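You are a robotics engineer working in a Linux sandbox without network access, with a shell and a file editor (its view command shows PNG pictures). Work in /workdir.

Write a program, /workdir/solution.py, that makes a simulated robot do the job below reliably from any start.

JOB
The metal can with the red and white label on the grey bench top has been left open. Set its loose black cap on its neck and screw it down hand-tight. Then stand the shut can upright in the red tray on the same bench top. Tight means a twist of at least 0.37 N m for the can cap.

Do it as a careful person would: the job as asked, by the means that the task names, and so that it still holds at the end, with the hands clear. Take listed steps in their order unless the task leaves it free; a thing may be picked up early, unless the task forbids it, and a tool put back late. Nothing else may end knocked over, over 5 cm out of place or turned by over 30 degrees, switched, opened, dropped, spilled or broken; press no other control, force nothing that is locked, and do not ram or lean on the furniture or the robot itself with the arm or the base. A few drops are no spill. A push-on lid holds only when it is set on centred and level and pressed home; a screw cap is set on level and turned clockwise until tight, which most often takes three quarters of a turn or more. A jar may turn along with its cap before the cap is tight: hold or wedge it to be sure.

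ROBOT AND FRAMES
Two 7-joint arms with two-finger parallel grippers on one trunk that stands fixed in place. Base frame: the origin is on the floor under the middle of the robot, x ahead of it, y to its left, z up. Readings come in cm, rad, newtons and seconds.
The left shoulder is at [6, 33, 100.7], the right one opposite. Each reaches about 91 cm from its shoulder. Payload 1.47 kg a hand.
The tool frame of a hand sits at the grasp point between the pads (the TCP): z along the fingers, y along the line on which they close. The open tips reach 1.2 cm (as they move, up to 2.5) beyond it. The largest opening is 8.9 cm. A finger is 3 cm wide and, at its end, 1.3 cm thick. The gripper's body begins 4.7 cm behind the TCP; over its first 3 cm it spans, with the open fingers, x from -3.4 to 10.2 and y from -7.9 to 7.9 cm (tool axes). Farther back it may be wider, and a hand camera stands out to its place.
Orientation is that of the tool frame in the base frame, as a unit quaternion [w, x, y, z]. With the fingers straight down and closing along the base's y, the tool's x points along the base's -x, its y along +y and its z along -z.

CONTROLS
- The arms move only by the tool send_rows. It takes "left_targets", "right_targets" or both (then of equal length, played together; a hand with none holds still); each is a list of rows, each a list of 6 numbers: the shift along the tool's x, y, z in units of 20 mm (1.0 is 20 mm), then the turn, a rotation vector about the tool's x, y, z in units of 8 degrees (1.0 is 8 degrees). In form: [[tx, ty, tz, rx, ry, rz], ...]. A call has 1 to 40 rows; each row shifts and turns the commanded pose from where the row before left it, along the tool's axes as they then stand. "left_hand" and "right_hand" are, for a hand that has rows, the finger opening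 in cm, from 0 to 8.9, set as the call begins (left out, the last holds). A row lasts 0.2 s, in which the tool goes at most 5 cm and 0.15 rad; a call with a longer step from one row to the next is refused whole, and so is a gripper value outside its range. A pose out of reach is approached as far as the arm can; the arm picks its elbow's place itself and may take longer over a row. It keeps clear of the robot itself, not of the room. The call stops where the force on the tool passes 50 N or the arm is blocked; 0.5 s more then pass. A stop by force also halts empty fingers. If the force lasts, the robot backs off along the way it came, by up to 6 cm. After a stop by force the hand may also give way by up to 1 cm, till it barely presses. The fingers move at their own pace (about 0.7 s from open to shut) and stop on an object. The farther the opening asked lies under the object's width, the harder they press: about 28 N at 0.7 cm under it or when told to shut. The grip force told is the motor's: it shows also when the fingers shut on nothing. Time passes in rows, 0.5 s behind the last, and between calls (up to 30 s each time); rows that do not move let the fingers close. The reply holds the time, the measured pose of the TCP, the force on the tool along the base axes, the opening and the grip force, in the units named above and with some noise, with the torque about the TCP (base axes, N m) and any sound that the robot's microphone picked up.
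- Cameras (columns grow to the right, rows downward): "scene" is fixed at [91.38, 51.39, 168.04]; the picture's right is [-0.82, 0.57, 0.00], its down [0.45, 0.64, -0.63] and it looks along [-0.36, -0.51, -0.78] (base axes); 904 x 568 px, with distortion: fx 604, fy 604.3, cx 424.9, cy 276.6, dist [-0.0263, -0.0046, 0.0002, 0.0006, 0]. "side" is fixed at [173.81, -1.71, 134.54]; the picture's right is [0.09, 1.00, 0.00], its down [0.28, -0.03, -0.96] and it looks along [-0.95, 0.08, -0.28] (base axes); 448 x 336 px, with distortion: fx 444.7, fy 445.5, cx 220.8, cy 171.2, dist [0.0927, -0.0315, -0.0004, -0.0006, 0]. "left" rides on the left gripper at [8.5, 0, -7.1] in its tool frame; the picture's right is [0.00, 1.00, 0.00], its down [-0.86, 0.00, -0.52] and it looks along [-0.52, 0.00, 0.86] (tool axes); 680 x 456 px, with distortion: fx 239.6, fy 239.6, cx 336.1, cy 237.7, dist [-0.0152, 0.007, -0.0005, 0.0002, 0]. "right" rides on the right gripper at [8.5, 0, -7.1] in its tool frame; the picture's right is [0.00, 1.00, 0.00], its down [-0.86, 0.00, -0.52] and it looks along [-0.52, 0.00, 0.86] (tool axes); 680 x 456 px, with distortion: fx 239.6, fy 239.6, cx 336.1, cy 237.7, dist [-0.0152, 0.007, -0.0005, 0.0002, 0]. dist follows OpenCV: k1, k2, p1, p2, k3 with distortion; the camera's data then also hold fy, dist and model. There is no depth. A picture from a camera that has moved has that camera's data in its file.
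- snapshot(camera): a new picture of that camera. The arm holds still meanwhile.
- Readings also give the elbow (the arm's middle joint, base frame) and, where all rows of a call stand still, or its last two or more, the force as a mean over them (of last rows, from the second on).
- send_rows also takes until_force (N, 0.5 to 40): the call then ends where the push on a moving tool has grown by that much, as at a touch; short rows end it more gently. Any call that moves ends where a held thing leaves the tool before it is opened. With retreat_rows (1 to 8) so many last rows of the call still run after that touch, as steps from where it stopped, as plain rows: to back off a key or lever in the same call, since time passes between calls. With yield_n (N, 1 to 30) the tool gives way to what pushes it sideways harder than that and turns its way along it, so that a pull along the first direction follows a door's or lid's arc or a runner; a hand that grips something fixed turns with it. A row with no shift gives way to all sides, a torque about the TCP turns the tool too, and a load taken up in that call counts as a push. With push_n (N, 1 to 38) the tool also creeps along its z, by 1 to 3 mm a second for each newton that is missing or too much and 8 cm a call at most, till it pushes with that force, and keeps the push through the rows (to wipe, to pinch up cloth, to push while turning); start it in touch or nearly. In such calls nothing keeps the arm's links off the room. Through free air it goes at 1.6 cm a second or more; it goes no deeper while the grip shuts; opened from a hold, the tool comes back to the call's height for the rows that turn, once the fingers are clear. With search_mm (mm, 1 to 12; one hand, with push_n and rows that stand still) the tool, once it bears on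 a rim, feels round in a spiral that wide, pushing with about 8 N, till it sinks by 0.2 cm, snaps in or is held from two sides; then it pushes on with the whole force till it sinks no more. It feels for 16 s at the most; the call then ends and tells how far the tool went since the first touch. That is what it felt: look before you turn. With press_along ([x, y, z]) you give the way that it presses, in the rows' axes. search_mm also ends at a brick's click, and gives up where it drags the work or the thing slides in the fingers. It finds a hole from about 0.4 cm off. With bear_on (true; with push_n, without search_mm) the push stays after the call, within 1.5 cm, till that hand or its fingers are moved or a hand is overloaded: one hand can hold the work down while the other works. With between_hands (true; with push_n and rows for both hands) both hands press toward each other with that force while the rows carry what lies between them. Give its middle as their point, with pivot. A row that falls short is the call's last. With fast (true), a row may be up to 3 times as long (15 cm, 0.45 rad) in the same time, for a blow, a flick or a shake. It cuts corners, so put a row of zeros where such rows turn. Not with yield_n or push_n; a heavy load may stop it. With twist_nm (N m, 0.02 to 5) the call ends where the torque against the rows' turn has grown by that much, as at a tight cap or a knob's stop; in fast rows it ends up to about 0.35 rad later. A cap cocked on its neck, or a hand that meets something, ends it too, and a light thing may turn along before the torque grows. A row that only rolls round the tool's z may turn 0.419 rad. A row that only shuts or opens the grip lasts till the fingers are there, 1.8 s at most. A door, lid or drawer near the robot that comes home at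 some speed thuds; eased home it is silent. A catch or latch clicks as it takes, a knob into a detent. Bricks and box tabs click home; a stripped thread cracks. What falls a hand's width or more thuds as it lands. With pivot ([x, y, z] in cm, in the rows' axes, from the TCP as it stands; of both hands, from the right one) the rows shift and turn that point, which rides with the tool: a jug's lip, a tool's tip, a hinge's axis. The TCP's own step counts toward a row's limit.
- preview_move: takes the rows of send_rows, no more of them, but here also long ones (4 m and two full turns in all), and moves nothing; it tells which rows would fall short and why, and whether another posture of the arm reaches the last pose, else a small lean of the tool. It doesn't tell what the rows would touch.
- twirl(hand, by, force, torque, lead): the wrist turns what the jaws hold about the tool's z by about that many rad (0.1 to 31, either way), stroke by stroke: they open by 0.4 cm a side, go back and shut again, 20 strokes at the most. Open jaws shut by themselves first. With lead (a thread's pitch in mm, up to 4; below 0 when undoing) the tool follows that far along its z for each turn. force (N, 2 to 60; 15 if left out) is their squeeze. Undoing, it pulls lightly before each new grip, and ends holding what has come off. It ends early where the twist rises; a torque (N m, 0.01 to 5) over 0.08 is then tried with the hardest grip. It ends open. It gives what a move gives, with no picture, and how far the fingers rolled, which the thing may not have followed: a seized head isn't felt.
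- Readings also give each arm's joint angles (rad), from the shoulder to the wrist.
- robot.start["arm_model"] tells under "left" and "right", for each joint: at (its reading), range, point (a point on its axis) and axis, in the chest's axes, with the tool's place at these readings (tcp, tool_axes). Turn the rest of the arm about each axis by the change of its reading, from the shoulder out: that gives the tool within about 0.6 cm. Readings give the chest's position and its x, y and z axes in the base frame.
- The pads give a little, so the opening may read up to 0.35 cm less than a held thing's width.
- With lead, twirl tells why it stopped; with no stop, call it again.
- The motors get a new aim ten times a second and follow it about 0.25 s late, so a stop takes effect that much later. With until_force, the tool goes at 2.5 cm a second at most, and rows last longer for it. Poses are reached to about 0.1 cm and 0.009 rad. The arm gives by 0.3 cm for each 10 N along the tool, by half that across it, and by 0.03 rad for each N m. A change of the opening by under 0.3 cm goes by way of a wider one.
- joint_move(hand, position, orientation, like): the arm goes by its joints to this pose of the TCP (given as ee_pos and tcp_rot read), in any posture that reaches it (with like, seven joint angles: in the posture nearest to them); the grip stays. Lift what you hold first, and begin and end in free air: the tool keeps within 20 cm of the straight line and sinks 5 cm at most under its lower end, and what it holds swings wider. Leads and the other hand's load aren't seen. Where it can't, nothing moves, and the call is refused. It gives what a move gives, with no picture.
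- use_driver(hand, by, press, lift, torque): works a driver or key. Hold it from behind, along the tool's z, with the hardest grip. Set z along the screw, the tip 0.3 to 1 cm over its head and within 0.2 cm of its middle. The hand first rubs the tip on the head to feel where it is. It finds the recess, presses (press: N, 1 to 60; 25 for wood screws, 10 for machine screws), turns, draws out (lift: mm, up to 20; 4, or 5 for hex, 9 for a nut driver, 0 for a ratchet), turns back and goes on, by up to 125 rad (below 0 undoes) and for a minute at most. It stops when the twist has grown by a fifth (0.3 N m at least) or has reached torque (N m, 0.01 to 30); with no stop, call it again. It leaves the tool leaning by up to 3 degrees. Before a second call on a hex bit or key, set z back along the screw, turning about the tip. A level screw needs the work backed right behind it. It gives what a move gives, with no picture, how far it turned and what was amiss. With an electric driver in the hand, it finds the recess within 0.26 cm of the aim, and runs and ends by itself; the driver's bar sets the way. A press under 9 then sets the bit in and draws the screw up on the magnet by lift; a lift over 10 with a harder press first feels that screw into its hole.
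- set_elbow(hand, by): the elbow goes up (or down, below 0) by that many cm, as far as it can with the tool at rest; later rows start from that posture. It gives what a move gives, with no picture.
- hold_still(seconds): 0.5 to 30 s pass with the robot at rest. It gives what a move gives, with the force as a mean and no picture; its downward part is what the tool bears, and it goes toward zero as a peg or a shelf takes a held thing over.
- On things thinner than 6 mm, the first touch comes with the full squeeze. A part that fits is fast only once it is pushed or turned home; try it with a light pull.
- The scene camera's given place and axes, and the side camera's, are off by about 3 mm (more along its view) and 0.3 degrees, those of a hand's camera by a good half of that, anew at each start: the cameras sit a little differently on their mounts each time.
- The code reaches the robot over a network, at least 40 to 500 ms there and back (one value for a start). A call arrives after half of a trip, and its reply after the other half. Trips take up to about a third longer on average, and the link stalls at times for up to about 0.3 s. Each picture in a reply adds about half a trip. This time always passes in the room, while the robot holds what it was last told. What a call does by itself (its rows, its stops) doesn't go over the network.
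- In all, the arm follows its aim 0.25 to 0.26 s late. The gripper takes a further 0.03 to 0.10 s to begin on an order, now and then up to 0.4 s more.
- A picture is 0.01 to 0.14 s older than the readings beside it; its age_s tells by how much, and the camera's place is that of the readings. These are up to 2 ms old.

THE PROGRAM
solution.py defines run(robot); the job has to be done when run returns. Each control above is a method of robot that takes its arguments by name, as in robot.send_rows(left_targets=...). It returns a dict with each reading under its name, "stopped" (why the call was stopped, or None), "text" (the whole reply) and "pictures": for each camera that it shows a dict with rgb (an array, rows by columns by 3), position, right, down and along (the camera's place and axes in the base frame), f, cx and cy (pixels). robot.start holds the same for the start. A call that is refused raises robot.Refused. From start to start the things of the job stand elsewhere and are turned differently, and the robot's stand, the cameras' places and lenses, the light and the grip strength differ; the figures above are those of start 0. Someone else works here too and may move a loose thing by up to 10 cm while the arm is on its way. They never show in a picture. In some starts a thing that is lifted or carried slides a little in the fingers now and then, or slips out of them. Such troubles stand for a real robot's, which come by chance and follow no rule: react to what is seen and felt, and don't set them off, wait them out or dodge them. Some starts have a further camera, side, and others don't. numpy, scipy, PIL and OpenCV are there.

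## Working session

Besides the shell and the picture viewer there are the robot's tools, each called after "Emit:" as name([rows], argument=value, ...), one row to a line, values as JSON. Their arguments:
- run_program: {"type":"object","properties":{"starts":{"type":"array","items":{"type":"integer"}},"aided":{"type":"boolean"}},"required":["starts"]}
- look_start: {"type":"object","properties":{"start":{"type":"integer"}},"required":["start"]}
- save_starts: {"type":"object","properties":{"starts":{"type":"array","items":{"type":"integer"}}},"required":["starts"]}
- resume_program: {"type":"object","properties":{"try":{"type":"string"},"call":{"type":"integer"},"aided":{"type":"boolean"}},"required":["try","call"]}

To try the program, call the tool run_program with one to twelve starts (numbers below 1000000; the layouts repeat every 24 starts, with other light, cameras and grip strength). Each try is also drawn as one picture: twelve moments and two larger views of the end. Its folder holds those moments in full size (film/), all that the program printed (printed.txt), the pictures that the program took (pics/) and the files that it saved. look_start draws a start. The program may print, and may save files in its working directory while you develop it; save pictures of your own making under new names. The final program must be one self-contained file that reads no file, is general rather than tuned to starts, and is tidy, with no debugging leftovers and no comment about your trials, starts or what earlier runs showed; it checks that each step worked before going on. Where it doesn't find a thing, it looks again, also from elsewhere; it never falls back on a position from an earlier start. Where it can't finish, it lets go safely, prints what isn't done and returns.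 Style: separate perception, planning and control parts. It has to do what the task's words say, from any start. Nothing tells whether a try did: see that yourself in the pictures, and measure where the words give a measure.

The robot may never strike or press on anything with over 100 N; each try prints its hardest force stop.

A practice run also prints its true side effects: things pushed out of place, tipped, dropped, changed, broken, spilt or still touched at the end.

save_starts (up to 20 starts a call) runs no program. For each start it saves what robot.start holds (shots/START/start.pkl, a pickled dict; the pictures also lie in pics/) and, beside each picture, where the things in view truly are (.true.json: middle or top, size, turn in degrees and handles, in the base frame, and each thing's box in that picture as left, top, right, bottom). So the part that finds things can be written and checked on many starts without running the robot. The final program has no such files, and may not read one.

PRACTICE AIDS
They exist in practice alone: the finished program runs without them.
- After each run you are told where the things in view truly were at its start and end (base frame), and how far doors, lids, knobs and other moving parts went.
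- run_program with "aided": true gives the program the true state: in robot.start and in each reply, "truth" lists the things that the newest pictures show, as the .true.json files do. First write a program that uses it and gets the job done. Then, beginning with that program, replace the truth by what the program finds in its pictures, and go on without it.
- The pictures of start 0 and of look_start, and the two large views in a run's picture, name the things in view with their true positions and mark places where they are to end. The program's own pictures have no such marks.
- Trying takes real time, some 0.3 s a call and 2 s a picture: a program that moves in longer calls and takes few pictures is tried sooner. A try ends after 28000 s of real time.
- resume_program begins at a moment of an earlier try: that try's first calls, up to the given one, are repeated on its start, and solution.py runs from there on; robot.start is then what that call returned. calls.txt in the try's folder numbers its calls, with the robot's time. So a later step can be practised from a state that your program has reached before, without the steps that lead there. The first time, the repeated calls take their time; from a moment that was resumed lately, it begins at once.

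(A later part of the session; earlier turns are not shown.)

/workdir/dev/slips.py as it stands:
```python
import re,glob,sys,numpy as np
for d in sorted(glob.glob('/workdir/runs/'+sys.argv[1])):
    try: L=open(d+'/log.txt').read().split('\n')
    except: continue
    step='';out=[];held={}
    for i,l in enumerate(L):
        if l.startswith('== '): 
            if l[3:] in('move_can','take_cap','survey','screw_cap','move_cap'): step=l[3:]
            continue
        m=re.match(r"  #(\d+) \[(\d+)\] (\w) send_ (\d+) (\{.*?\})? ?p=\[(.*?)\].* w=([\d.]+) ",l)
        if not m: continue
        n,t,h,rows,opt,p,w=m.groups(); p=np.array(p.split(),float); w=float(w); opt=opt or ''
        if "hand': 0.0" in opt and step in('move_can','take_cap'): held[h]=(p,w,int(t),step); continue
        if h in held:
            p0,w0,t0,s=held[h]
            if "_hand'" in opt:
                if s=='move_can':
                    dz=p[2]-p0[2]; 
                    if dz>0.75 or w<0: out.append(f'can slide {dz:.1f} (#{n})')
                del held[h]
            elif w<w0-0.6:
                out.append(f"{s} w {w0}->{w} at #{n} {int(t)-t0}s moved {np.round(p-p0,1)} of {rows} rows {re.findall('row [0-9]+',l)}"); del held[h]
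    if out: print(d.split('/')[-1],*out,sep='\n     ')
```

View /workdir/runs/030_start206/film.png

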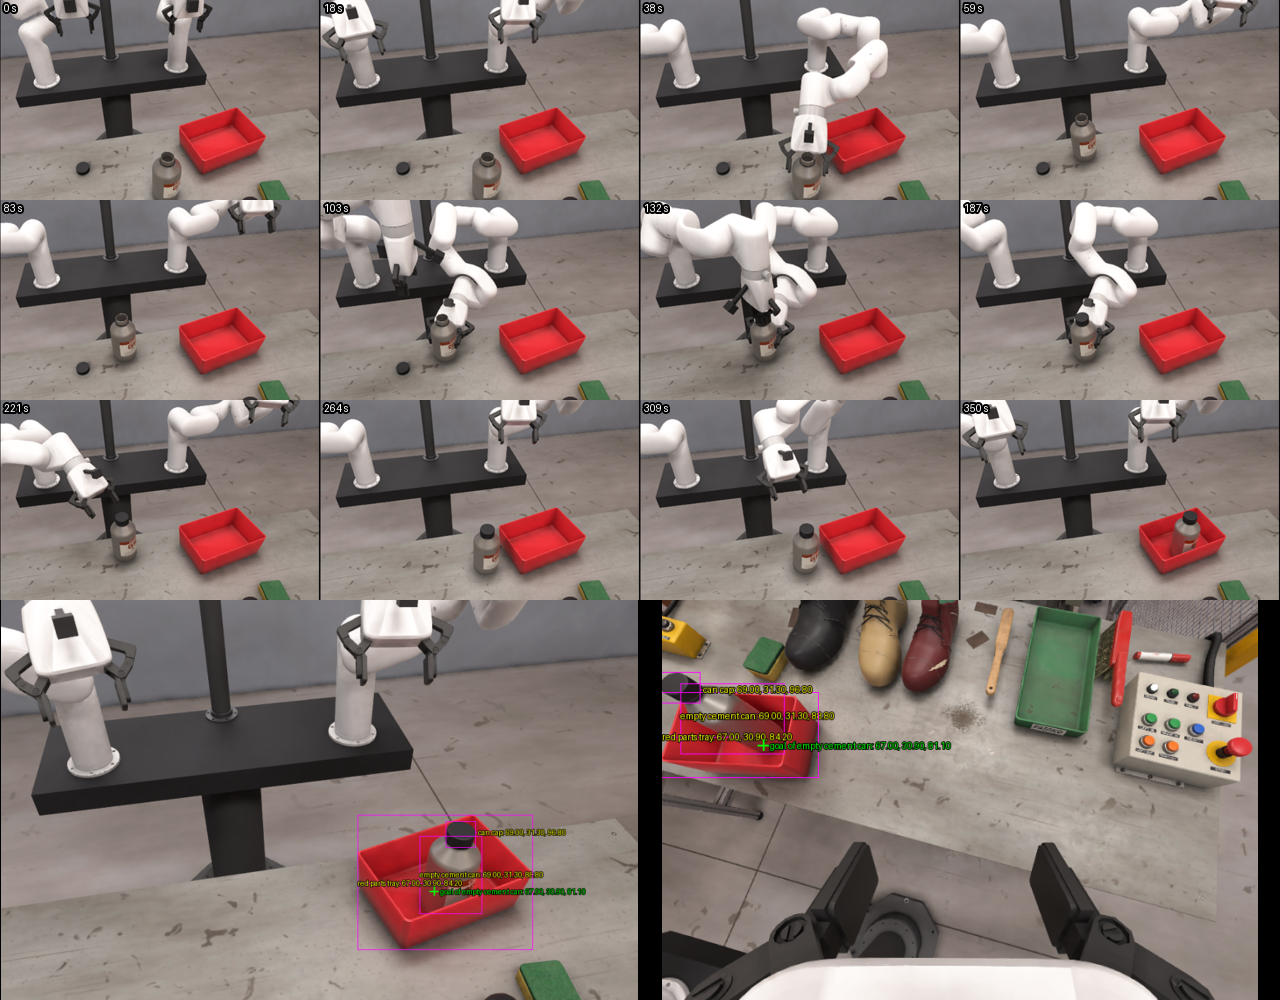

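```bash
cd /workdir/dev; sed -i '/^from scipy.optimize import least_squares$/d' p0_head.py; python3 slips.py '030*' | cut -c1-150; awk '/Setback/{f=1} f' ../runs/030_start206/log.txt | grep -v "find_thing\|preview\|find_tray\|joint\|set_e" | cut -c1-175 | head -40; grep -h cap_foot_height ../runs/030*/log.txt | awk '{printf "%.2f ",$3}'
```

```text
030_start200
     can slide 1.4 (#21)
     move_can w 7.84->0.0 at #127 2s moved [ 0.2  0.  11.2] of 5 rows ['row 5']
030_start201
     can slide 1.3 (#23)
     move_can w 7.88->0.01 at #122 2s moved [-0.1  0.3 11.1] of 5 rows ['row 5']
030_start202
     move_can w 7.87->0.0 at #152 2s moved [-0.1 -0.  10.8] of 5 rows ['row 5']
030_start205
     can slide 1.5 (#104)
030_start206
     move_can w 7.8->0.0 at #121 2s moved [ 0.1 -0.  11.1] of 5 rows ['row 5']
     can slide 1.9 (#147)
030_start207
     can slide 1.2 (#98)
030_start208
     move_can w 7.8->4.12 at #128 2s moved [ 0.2 -0.1 10.5] of 5 rows []
030_start209
     can slide 1.3 (#96)
Setback: what the left hand held has slipped
== clear_hands
  #124 [283] l send_ 3 {'left_hand': 6.2} p=[ 70.05  11.62 101.25] F=[ 0. -0. -1.] Tz=0.01 w=6.24 q=[-0.9  1.3  1.7  1.9 -2.   0.9  1. ] ez=110  
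  #125 [285] l send_ 6  p=[ 63.84  13.63 105.78] F=[-0.  0.  0.] Tz=-0.01 w=6.24 q=[-1.1  1.2  1.8  2.1 -1.9  1.   1. ] ez=112  
  #126 [286] l send_ 1  p=[ 63.89  13.63 105.77] F=[ 0. -1. -0.] Tz=0.01 w=6.24 q=[-1.1  1.2  1.8  2.1 -1.9  1.   1. ] ez=112  
  #127 [290] l send_ 14 {'left_hand': 8.9} p=[ 49.75  47.94 118.25] F=[ 0. -0.  1.] Tz=0.03 w=8.89 q=[-1.8  1.5  2.4  2.  -1.1  1.4  0. ] ez=106  
== survey
  #130 [296] r send_ 10  p=[ 54.04 -19.99 115.8 ] F=[ 0. -0. -0.] Tz=0.02 w=8.87 q=[-1.3  1.1  2.3  2.1 -1.3  1.4  0.8] ez=116  
  #131 [298] l send_ 9  p=[ 54.3   23.85 115.91] F=[0. 0. 0.] Tz=-0.02 w=8.89 q=[-1.4  1.1  2.3  2.1 -1.3  1.3  0.8] ez=116  
  #132 snap right
  #133 snap left
      read_scene -> Scene(bench=np.float64(79.99000000000001), edge=55.0, tray=Tray(centre=array([67.07, 30.91, 79.92]), heading=np.float64(102.0157840429829)), can=array([70.
== move_can
== take_can
  #134 [304] r send_ 10  p=[ 49.89 -48.21 118.22] F=[ 0. -0.  0.] Tz=-0.05 w=8.87 q=[-1.7  1.6  2.4  2.  -1.2  1.6  0. ] ez=104  
  #135 [307] l send_ 6  p=[ 58.23   9.18 110.04] F=[-1.  0. -0.] Tz=0.03 w=8.89 q=[-1.   0.6  1.9  2.1 -1.6  1.2  1.6] ez=126  
  #136 [309] l send_ 3 {'left_hand': 8.9} p=[ 58.45   8.62 101.6 ] F=[ 0. -1. -1.] Tz=0.02 w=8.89 q=[-0.8  0.6  1.7  2.1 -1.7  1.1  1.8] ez=126  
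  #137 snap left
      refine_can_from_side -> [70.27 11.28 79.99] (0.0s)
  #138 [311] l send_ 3 {'left_hand': 8.9} p=[61.72  9.66 95.92] F=[1. 0. 0.] Tz=0.0 w=8.89 q=[-0.7  0.6  1.4  2.1 -1.8  1.1  1.9] ez=124  
  #139 snap left
      refine_can_from_side -> [70.27 11.25 80.01] (0.0s)
      tray_has_moved -> False (0.1s)
  #140 [313] l send_ 1  p=[63.86 10.02 94.33] F=[ 0.  0. -0.] Tz=-0.03 w=8.89 q=[-0.6  0.7  1.4  2.1 -1.9  1.1  1.9] ez=122  
  #141 [314] l send_ 1  p=[64.07  9.98 94.29] F=[ 0. -0.  0.] Tz=0.02 w=8.89 q=[-0.6  0.7  1.3  2.1 -1.9  1.1  1.9] ez=122  
  #142 [317] l send_ 8 {'until_force': 4} p=[69.83 11.19 90.31] F=[-0.  0. -0.] Tz=-0.01 w=8.89 q=[-0.5  0.8  1.2  1.9 -2.   1.   1.9] ez=118  
  #143 [319] l send_ 4 {'left_hand': 0.0} p=[69.81 11.17 90.33] F=[ 0.  0. -0.] Tz=-0.02 w=7.71 q=[-0.5  0.8  1.2  1.9 -2.   1.   1.9] ez=119  
  #144 [321] l send_ 5  p=[ 69.81  11.11 100.93] F=[ 0.  0. -1.] Tz=0.0 w=7.71 q=[-0.6  0.7  1.3  1.8 -1.8  1.1  1.7] ez=122  
  #145 [324] l send_ 8  p=[ 66.24  30.68 101.71] F=[ 0.  0. -2.] Tz=0.01 w=7.71 q=[-1.4  0.7  1.6  2.2 -1.8  0.7  1.5] ez=124  
  #146 [328] l send_ 24 {'until_force': 3} p=[66.72 30.87 92.21] F=[ 0.  0. -0.] Tz=-0.03 w=7.71 q=[-1.2  0.8  1.4  2.2 -2.1  0.8  1.8] ez=121 stopped in row 21 (left hand): t
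  #147 [330] l send_ 3 {'left_hand': 8.9} p=[66.7  30.75 92.19] F=[-1.  1.  0.] Tz=-0.01 w=8.9 q=[-1.2  0.8  1.4  2.2 -2.1  0.8  1.8] ez=121  
== clear_hands
  #150 [335] l send_ 6  p=[60.2  29.55 96.88] F=[-1.  1.  0.] Tz=-0.01 w=8.9 q=[-1.6  0.6  1.8  2.4 -2.   0.7  1.7] ez=125  
  #151 [337] l send_ 3  p=[ 60.46  29.83 104.76] F=[-1. -0. -0.] Tz=0.04 w=8.9 q=[-1.7  0.7  2.   2.3 -1.7  0.8  1.5] ez=125  
  #152 [340] l send_ 9 {'left_hand': 8.9} p=[ 49.93  47.41 117.94] F=[0. 0. 0.] Tz=-0.01 w=8.9 q=[-2.   1.3  2.3  2.1 -0.9  1.2 -0.1] ez=112  
== survey
  #155 [346] r send_ 10  p=[ 54.01 -19.92 115.94] F=[1. 0. 0.] Tz=-0.03 w=8.87 q=[-1.3  1.1  2.3  2.1 -1.3  1.3  0.8] ez=117  
  #156 [349] l send_ 9  p=[ 53.79  24.11 116.21] F=[-0.  0. -0.] Tz=0.02 w=8.9 q=[-1.4  1.2  2.3  2.1 -1.3  1.4  0.8] ez=116  
  #157 snap right
  #158 snap left
96.05 95.70 96.10 95.65 95.89 95.69 96.04 95.68 96.06 95.68 96.05 95.75 96.04 95.69 96.04 95.64 96.01 95.63 96.09 95.68 95.92 95.56 96.03 95.68 
```

```bash
cd /workdir/dev && ls && cat build.sh && ./build.sh && wc -l ../solution.py && sed -n 1,420p ../solution.py
```

```text
base.py
brief.sh
build.sh
debug.py
dl.py
ds.py
exp1.py
exp10.py
exp11.py
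exp12.py
exp13.py
exp14.py
exp15.py
exp16.py
exp2.py
exp3.py
exp4.py
exp5.py
exp6.py
exp7.py
exp8.py
exp9.py
fing.py
jumps.py
kin.py
layouts.pkl
load.py
mkways.py
p0_head.py
p1_see.py
p2_find.py
p2_find.v1
p2_find.v2
p2_find.v3
p3_plan.py
p3_plan.v1
p3_plan.v2
p3_plan.v3
p4_control.py
p4_control.v2
p4_control.v3
p4_control.v4
prof.py
reach.py
sheet.py
slips.py
t1.py
t_cal.py
t_close.py
t_find.py
t_find2.py
t_in.py
t_k.py
t_kin.py
t_kin2.py
t_kin3.py
t_plan.py
t_rand.py
t_survey.py
t_survey2.py
t_tm.py
t_tray.py
t_tray2.py
t_v.py
t_wp.py
unused.py
v1.py
v10.py
v2.py
v3.py
v4.py
v5.py
v6.py
v7.py
v8.py
v9.py
ways.pkl
#!/bin/sh
cd /workdir/dev
cat p0_head.py p1_see.py p2_find.py p3_plan.py p4_control.py > ../solution.py
[ "$1" = debug ] && cat debug.py >> ../solution.py
[ -n "$2" ] && cat $2 >> ../solution.py
python3 -m pyflakes ../solution.py 2>/dev/null; python3 -c "import ast;ast.parse(open('../solution.py').read())"; wc -l ../solution.py
1344 ../solution.py
1344 ../solution.py
"""Screw the loose cap onto the can, then stand the can in the red tray.

The left hand holds the can on the bench, where the right hand can reach its neck from straight
above; the right hand sets the cap on and screws it tight; the left hand then carries the can to
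the tray. The scene is surveyed anew between the steps, and the next step follows from what is seen.

Lengths are in cm, in the base frame; angles are in degrees.
"""
from contextlib import suppress
from dataclasses import dataclass, replace
from itertools import product

import cv2
import numpy as np
from scipy import ndimage
from scipy.spatial.transform import Rotation

# ----------------------------------------------------------------------------- things and robot

CAN_RADIUS, CAN_HEIGHT, SHUT_HEIGHT = 4.0, 16.8, 17.2
COLLAR_RADIUS, NECK_RADIUS, MOUTH_RADIUS = 2.15, 1.83, 1.6
CAP_RADIUS, CAP_HEIGHT = 2.1, 1.6
# Profiles of the round things: the radius and the height of each edge.
BODY_PROFILE = [(CAN_RADIUS, 0.6), (CAN_RADIUS, 11.6), (NECK_RADIUS, 15.0)]
NECK_PROFILE = [(NECK_RADIUS, 15.2), (NECK_RADIUS, CAN_HEIGHT)]
CAP_PROFILE = [(2.06, 0.0), (2.06, 1.4), (1.9, CAP_HEIGHT)]
SHUT_TOP_PROFILE = [(COLLAR_RADIUS, 14.95), (2.06, SHUT_HEIGHT - 0.2), (1.9, SHUT_HEIGHT)]
TRAY_HALF, TRAY_FOOT_HALF, TRAY_HEIGHT, TRAY_FLOOR = (12.0, 8.0), (11.3, 7.3), 8.5, 0.4

USUAL_BENCH_HEIGHT = 80.0                     # first guess; the height is then measured
BENCH_AREA = ((42.0, 104.0), (-62.0, 72.0))   # x and y ranges searched for things

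OPEN, HALF_OPEN = 8.9, 6.2          # finger openings
TIP_REACH, HALF_OPEN_TIP_REACH = 2.35, 2.07   # beyond the TCP: shut on the cap, and half open
PAD_HALF_WIDTH = 1.5
CLEARANCE = 1.3                     # kept under a thing that is carried
TIGHT_TORQUE, AIMED_TORQUE = 0.37, 0.6  # N m

UP = np.array([0.0, 0.0, 1.0])


def unit(heading):
    """The level unit vector with this heading."""
    angle = np.radians(heading)
    return np.stack([np.cos(angle), np.sin(angle), 0.0 * angle], -1)


def heading_of(vector):
    return np.degrees(np.arctan2(vector[1], vector[0]))


def apart(a, b):
    """Distance between two places, seen from above."""
    return float(np.hypot(a[0] - b[0], a[1] - b[1]))


# ----------------------------------------------------------------------------------- perception

class View:
    """A picture with the place and the lens of its camera."""

    def __init__(self, picture, position=None, axes=None):
        self.rgb = np.ascontiguousarray(picture["rgb"])
        self.position = np.asarray(picture["position"] if position is None else position, float)
        self.axes = np.array([picture[k] for k in ("right", "down", "along")] if axes is None else axes)
        self.focal = np.array([picture["f"], picture.get("fy", picture["f"])], float)
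        self.centre = np.array([picture["cx"], picture["cy"]], float)
        self.distortion = np.asarray(picture.get("dist", np.zeros(5)), float)
        colour = self.rgb.astype(np.float32)
        self.grey = cv2.GaussianBlur(colour, (0, 0), 0.6).max(2)   # red counts as bright
        self.shade = np.log(self.grey + 25.0)
        red = colour[..., 0]
        self.redness = cv2.GaussianBlur((red - colour[..., 1:].max(2)) / (red + 10.0), (0, 0), 0.8)

    def project(self, points):
        local = (np.asarray(points, float) - self.position) @ self.axes.T
        depth = np.maximum(local[..., 2], 1e-3)
        x, y = np.clip(local[..., 0] / depth, -2, 2), np.clip(local[..., 1] / depth, -2, 2)
        k1, k2, p1, p2, k3 = self.distortion
        r2 = x * x + y * y
        near = np.minimum(r2, 3.2)
        gain = 1 + near * (k1 + near * (k2 + near * k3))
        u = x * gain + 2 * p1 * x * y + p2 * (r2 + 2 * x * x)
        v = y * gain + 2 * p2 * x * y + p1 * (r2 + 2 * y * y)
        return np.stack([u, v], -1) * self.focal + self.centre

    def shows(self, pixels, margin=2):
        height, width = self.grey.shape
        return ((pixels >= margin) & (pixels <= [width - 1 - margin, height - 1 - margin])).all(-1)

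    @staticmethod
    def sample(image, pixels):
        pixels = pixels.astype(np.float32)
        return cv2.remap(image, pixels[..., 0], pixels[..., 1], cv2.INTER_LINEAR,
                         borderMode=cv2.BORDER_REPLICATE)


@dataclass
class Outline:
    """Points on an edge of a model, with directions along it and out of the thing."""
    points: np.ndarray
    along: np.ndarray
    outward: np.ndarray
    contrast: int = 1        # 1: brighter outside, -1: darker outside, 0: either
    image: str = "shade"
    least_step: float = 0.02  # change per pixel that counts as an edge


def find_edge_points(view, outline, reach):
    """For each outline point: the nearby edge's pixel, the normal there, and if there is one."""
    pixels = view.project(outline.points)
    tangent = view.project(outline.points + 0.02 * outline.along) - pixels
    normal = np.stack([tangent[:, 1], -tangent[:, 0]], -1)
    normal /= np.linalg.norm(normal, axis=1, keepdims=True) + 1e-9
    outward = view.project(outline.points + 0.02 * outline.outward) - pixels
    normal *= np.where((outward * normal).sum(1) < 0, -1, 1)[:, None]
    offsets = np.arange(-reach - 1, reach + 1.01, 0.5)
    lines = pixels[:, None] + offsets[:, None] * normal[:, None]
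    profile = view.sample(getattr(view, outline.image), lines)
    slope = (profile[:, 2:] - profile[:, :-2])
    slope = slope * outline.contrast if outline.contrast else np.abs(slope)
    offsets = offsets[2:-2]
    before, here, after = slope[:, :-2], slope[:, 1:-1], slope[:, 2:]
    peaks = np.where((here >= before) & (here > after), here, 0.0)
    best = (peaks * (1 - 0.5 * (offsets / reach) ** 2)).argmax(1)
    row = np.arange(len(pixels))
    a, b, c = before[row, best], here[row, best], after[row, best]
    shift = offsets[best] + 0.25 * np.clip((c - a) / np.maximum(2 * b - a - c, 1e-6), -1, 1)
    found = (peaks[row, best] > outline.least_step) & view.shows(pixels)
    return pixels + shift[:, None] * normal, normal, found


def fit_outlines(views, model, guess, spread, reaches=(5, 3, 2, 2), tolerance=1.0):
    """Fits the parameters of model(parameters, view) -> outlines to the edges in the views.

    spread tells how far each parameter may be from its guess. Returns the parameters and, for
    each view and outline, the share of the outline that lies on an edge.
    """
    guess = np.asarray(guess, float)
    parameters = guess.copy()

    def misses(values, edges):
        return [[((view.project(outline.points) - pixels) * normal).sum(1)
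                 for outline, (pixels, normal, _) in zip(model(values, view), found)]
                for view, found in zip(views, edges)]

    for reach in reaches:
        edges = [[find_edge_points(view, outline, reach) for outline in model(parameters, view)]
                 for view in views]
        valid = np.concatenate([found for row in edges for _, _, found in row])

        def flat(values):
            return np.concatenate([miss for row in misses(values, edges) for miss in row])[valid]

        miss = flat(parameters)
        jacobian = np.stack([(flat(parameters + step) - miss) / 0.01
                             for step in 0.01 * np.eye(len(guess))], -1)
        prior = np.diag(1.0 / np.asarray(spread, float) ** 2)
        change = np.zeros(len(guess))
        for scale in np.geomspace(reach, 0.25 * reach, 6):
            weighted = jacobian.T / (1 + ((miss + jacobian @ change) / scale) ** 2) ** 2
            change = -np.linalg.solve(weighted @ jacobian + prior,
                                      weighted @ miss + prior @ (parameters - guess))
        parameters = parameters + change
    support = []
    for view, view_misses, view_edges in zip(views, misses(parameters, edges), edges):
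        distance = np.linalg.norm(model(parameters, view)[0].points.mean(0) - view.position)
        slack = max(tolerance, 0.12 * view.focal[0] / distance)
        support.append([np.mean(found & (np.abs(miss) < slack))
                        for miss, (_, _, found) in zip(view_misses, view_edges)])
    return parameters, np.array(support)


def segment(a, b, outward, count=12, **looks):
    a, b = np.asarray(a, float), np.asarray(b, float)
    along = np.tile((b - a) / np.linalg.norm(b - a), (count, 1))
    return Outline(np.linspace(a, b, count), along, np.tile(outward, (count, 1)), **looks)


def arc(centre, radius, headings, **looks):
    return Outline(centre + radius * unit(headings), unit(headings + 90), unit(headings), **looks)


def ring(centre, radius, height):
    return centre + radius * unit(np.arange(0, 360, 10.0)) + height * UP


def silhouette(view, corners, count=60, **looks):
    """The outline of the convex body that these points span."""
    pixels = view.project(corners)
    order = cv2.convexHull(pixels.astype(np.float32), returnPoints=False).ravel()
    order = np.append(order, order[0])
    way = np.append(0, np.cumsum(np.linalg.norm(np.diff(pixels[order], axis=0), axis=1)))
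    stops = (np.arange(count) + 0.5) / count * way[-1]
    points = np.stack([np.interp(stops, way, corners[order, i]) for i in range(3)], -1)
    side = np.clip(np.searchsorted(way, stops), 1, len(order) - 1)
    along = corners[order[side]] - corners[order[side - 1]]
    along /= np.linalg.norm(along, axis=1, keepdims=True) + 1e-9
    return Outline(points, along, points - corners.mean(0), **looks)


def fit_body(views, outlines_at, guess, spread, reaches=(3, 2, 2)):
    """Fits a body's place; outlines_at(place, view) gives its outlines. Returns place, support."""
    place = np.asarray(guess, float)
    for reach in reaches:
        drawn = {view: outlines_at(place, view) for view in views}

        def shifted(values, view):
            return [replace(o, points=o.points + (values - place)) for o in drawn[view]]

        place, support = fit_outlines(views, shifted, place, spread, (reach,))
    return place, support


def camera_mount(picture, hand_position, hand_rotation):
    """A hand camera's place and axes in the tool frame, set right by where it sees the open fingers."""
    finger_edges = [((0.99, 4.5, 1.11), (-1.21, 4.5, 1.11), (0, 0, 1)),
                    ((-1.53, 4.5, 0.64), (-1.55, 4.5, -1.86), (-1, 0, 0)),
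                    ((1.39, 5.28, 0.94), (1.39, 5.28, -0.26), (0, 1, 0)),
                    ((1.39, 4.85, 1.15), (1.39, 5.2, 1.15), (0, 0, 1)),
                    ((1.39, 5.37, -0.86), (1.39, 5.38, -2.56), (0, 1, 0))]
    view = View(picture)
    view.position = (view.position - hand_position) @ hand_rotation
    view.axes = view.axes @ hand_rotation

    def fingers(offset, _):
        return [segment(a * side - offset, b * side - offset, outward * side, least_step=0.05)
                for side in np.array([[1, 1, 1], [1, -1, 1]]) for a, b, outward in finger_edges]

    offset, support = fit_outlines([view], fingers, np.zeros(3), [0.3] * 3, (12, 6, 3, 3))
    return view.position + offset * (support.mean() > 0.7), view.axes


class Map:
    """A level grid onto which pictures are drawn as if seen from straight above."""

    def __init__(self, step, near=None, radius=5.0):
        area = BENCH_AREA if near is None else [(c - radius, c + radius) for c in near[:2]]
        self.step = step
        self.x, self.y = np.meshgrid(*[np.arange(*span, step) for span in area], indexing="ij")

    def draw(self, view, image, height):
        """The image as it falls on the plane at that height, and where the view covers it."""
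        pixels = view.project(np.stack([self.x, self.y, np.full_like(self.x, height)], -1))
        return view.sample(image, pixels), view.shows(pixels)

    def kernel_axes(self, radius):
        cells = int(radius / self.step) + 1
        return np.mgrid[-cells:cells + 1, -cells:cells + 1] * self.step

    def peaks(self, score, count, height):
        tops = np.flatnonzero((score == ndimage.maximum_filter(score, int(2 / self.step) + 1))
                              & (score > 0))
        tops = tops[np.argsort(-score.flat[tops])[:count]]
        return [np.array([self.x.flat[i], self.y.flat[i], height]) for i in tops]


def dark_discs(view, radius, height, near, count=6):
    """Likely middles of a level disc of that radius and height that is darker than its border."""
    grid = Map(0.12, near)
    shade, shown = grid.draw(view, view.shade, height)
    slope_x, slope_y = np.gradient(shade, grid.step)
    weight = shown / (np.hypot(slope_x, slope_y) + 0.3).astype(np.float32)
    x, y = grid.kernel_axes(radius + 0.5)
    distance = np.hypot(x, y) + 1e-9
    border = np.exp(-((distance - radius + 0.05) / 0.1) ** 2)
    border /= border.sum() * distance
    match = cv2.filter2D(slope_x * weight, -1, border * x) + cv2.filter2D(slope_y * weight, -1, border * y)
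    return grid.peaks(match, count, height)


def turned_body(foot, profile):
    return np.vstack([ring(foot, radius, height) for radius, height in profile])


def covered(view, corners, points):
    """Which of the points lie, in the picture, within the outline of a convex body."""
    hull = cv2.convexHull(view.project(corners).astype(np.float32))
    return np.array([cv2.pointPolygonTest(hull, tuple(pixel), True) > -1 for pixel in view.project(points)])


def near_side(view, centre, spread=50):
    return heading_of(view.position - centre) + np.linspace(-spread, spread, 21)


def can_body_outline(foot, view, top):
    """The outline of the can's body, as far as its top, given by a profile, doesn't hide it."""
    body = silhouette(view, turned_body(foot, BODY_PROFILE), contrast=0, least_step=0.015)
    free = ~covered(view, turned_body(foot, top), body.points)
    return replace(body, points=body.points[free], along=body.along[free], outward=body.outward[free])


def cap_outlines(foot, view):
    return [silhouette(view, turned_body(foot, CAP_PROFILE), least_step=0.06)]


def open_can_outlines(foot, view):
    top, all_round = foot + CAN_HEIGHT * UP, np.arange(0, 360, 6.0)
    return [arc(top, MOUTH_RADIUS, all_round, least_step=0.03),
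            arc(top, NECK_RADIUS + 0.04, all_round, contrast=-1),
            can_body_outline(foot, view, NECK_PROFILE)]


def open_can_side_outlines(foot, view):
    neck = silhouette(view, turned_body(foot, NECK_PROFILE), 40, contrast=0)
    upper = neck.points[:, 2] > foot[2] + NECK_PROFILE[0][1] + 0.05
    return [replace(neck, points=neck.points[upper], along=neck.along[upper], outward=neck.outward[upper]),
            can_body_outline(foot, view, NECK_PROFILE)]


def shut_can_outlines(foot, view):
    return [silhouette(view, turned_body(foot, SHUT_TOP_PROFILE), least_step=0.04),
            can_body_outline(foot, view, SHUT_TOP_PROFILE)]


def brightness(view, points):
    return float(np.median(view.sample(view.grey, view.project(points)[None])))


def wall_brightness(view, foot, radius, height):
    return brightness(view, foot + radius * unit(near_side(view, foot)) + height * UP)


def neck_brightness(view, foot):
    """How bright the can is where the cap goes, relative to its shoulder; None from straight above."""
    if apart(view.position, foot) < 0.4 * (view.position[2] - foot[2] - CAN_HEIGHT):
        return None
    return wall_brightness(view, foot, 1.95, 16.1) / wall_brightness(view, foot, 3.0, 13.4)


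def has_dark_mouth(view, foot):
    middle, rim = (brightness(view, ring(foot, radius, CAN_HEIGHT)) for radius in (0.7, 1.72))
    return middle < 0.8 * rim


def looks_black(view, foot):
    inside = min(wall_brightness(view, foot, CAP_RADIUS, 0.7), brightness(view, ring(foot, 1, CAP_HEIGHT)))
    return inside < 0.6 * brightness(view, ring(foot, CAP_RADIUS + 2.5, 0))


def looks_open(view, foot):
    return has_dark_mouth(view, foot) and (neck_brightness(view, foot) or 1) > 0.4


def looks_shut(view, foot):
    neck = neck_brightness(view, foot)
    return not has_dark_mouth(view, foot) if neck is None else neck < 0.45


@dataclass
class Looks:
    """How a thing is recognised: by a dark disc near its top, its outlines and its shades."""
    disc_radius: float
    disc_height: float
    outlines: object
    shades: object
    least_support: float


LOOSE_CAP = Looks(CAP_RADIUS, 1.0, cap_outlines, looks_black, 0.65)
OPEN_CAN = Looks(MOUTH_RADIUS, CAN_HEIGHT, open_can_outlines, looks_open, 0.5)
SHUT_CAN = Looks(CAP_RADIUS + 0.1, 16.2, shut_can_outlines, looks_shut, 0.55)


def sighting(view, looks, guess, height_spread):
    """The place close to the guess at which one view shows the thing, with its support; or None."""
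    top = guess + looks.disc_height * UP
    if not view.shows(view.project(top)):
        return None
    reach = max(4, round(0.6 * view.focal[0] / np.linalg.norm(top - view.position)))
    foot, support = fit_body([view], looks.outlines, guess, [1, 1, height_spread], (reach, 3, 2))
    if support.mean() > looks.least_support and looks.shades(view, foot):
        return foot, support.mean()
    return None


def find_thing(views, looks, floor, near=None, height_spread=0.01):
    """The middle of the thing's foot, which stands at the height floor, or None.

    Where there is more than one view, what one of them suggests has to show in another as well.
    """
    def sightings(pairs):
        return [(view, *seen) for view, guess in pairs
                if (seen := sighting(view, looks, guess, height_spread))]

    clues = sightings((view, disc - looks.disc_height * UP) for view in views
                      for disc in dark_discs(view, looks.disc_radius, floor + looks.disc_height, near))
    groups = [[(own, foot, support)] + sightings((view, foot) for view in views if view is not own)
              for own, foot, support in clues]
    groups = [group for group in groups if len(group) >= min(2, len(views))]
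    best = max(groups, key=lambda group: sum(support for _, _, support in group), default=None)
    return best and np.append(np.mean([foot[:2] for _, foot, _ in best], axis=0), floor)


def refine_can_from_side(view, guess, shut):
    """The can's place as seen from beside it, or None if it isn't near the guess."""
    foot, support = fit_body([view], shut_can_outlines if shut else open_can_side_outlines, guess,
                             [0.3, 0.3, 0.01], (8, 5, 3, 2))
    return foot if support.mean() > 0.45 else None


def cap_foot_height(view, expected):
    """The height of the foot of a cap between upright fingers, told by its far top edge, or None."""
    radius, height = CAP_PROFILE[-1]
    far_side = heading_of(expected - view.position) + np.arange(-48, 49, 4.0)

    def outlines(rise, _):
        return [arc(expected + (height + rise[0]) * UP, radius, far_side, least_step=0.04)]

    rise, support = fit_outlines([view], outlines, [0.0], [1.0], (24, 12, 6, 3))
    return expected[2] + rise[0] if support.min() > 0.6 else None


@dataclass
class Tray:
    centre: np.ndarray   # the middle of its foot
    heading: float       # of its long side

    @property
    def floor_centre(self):
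```

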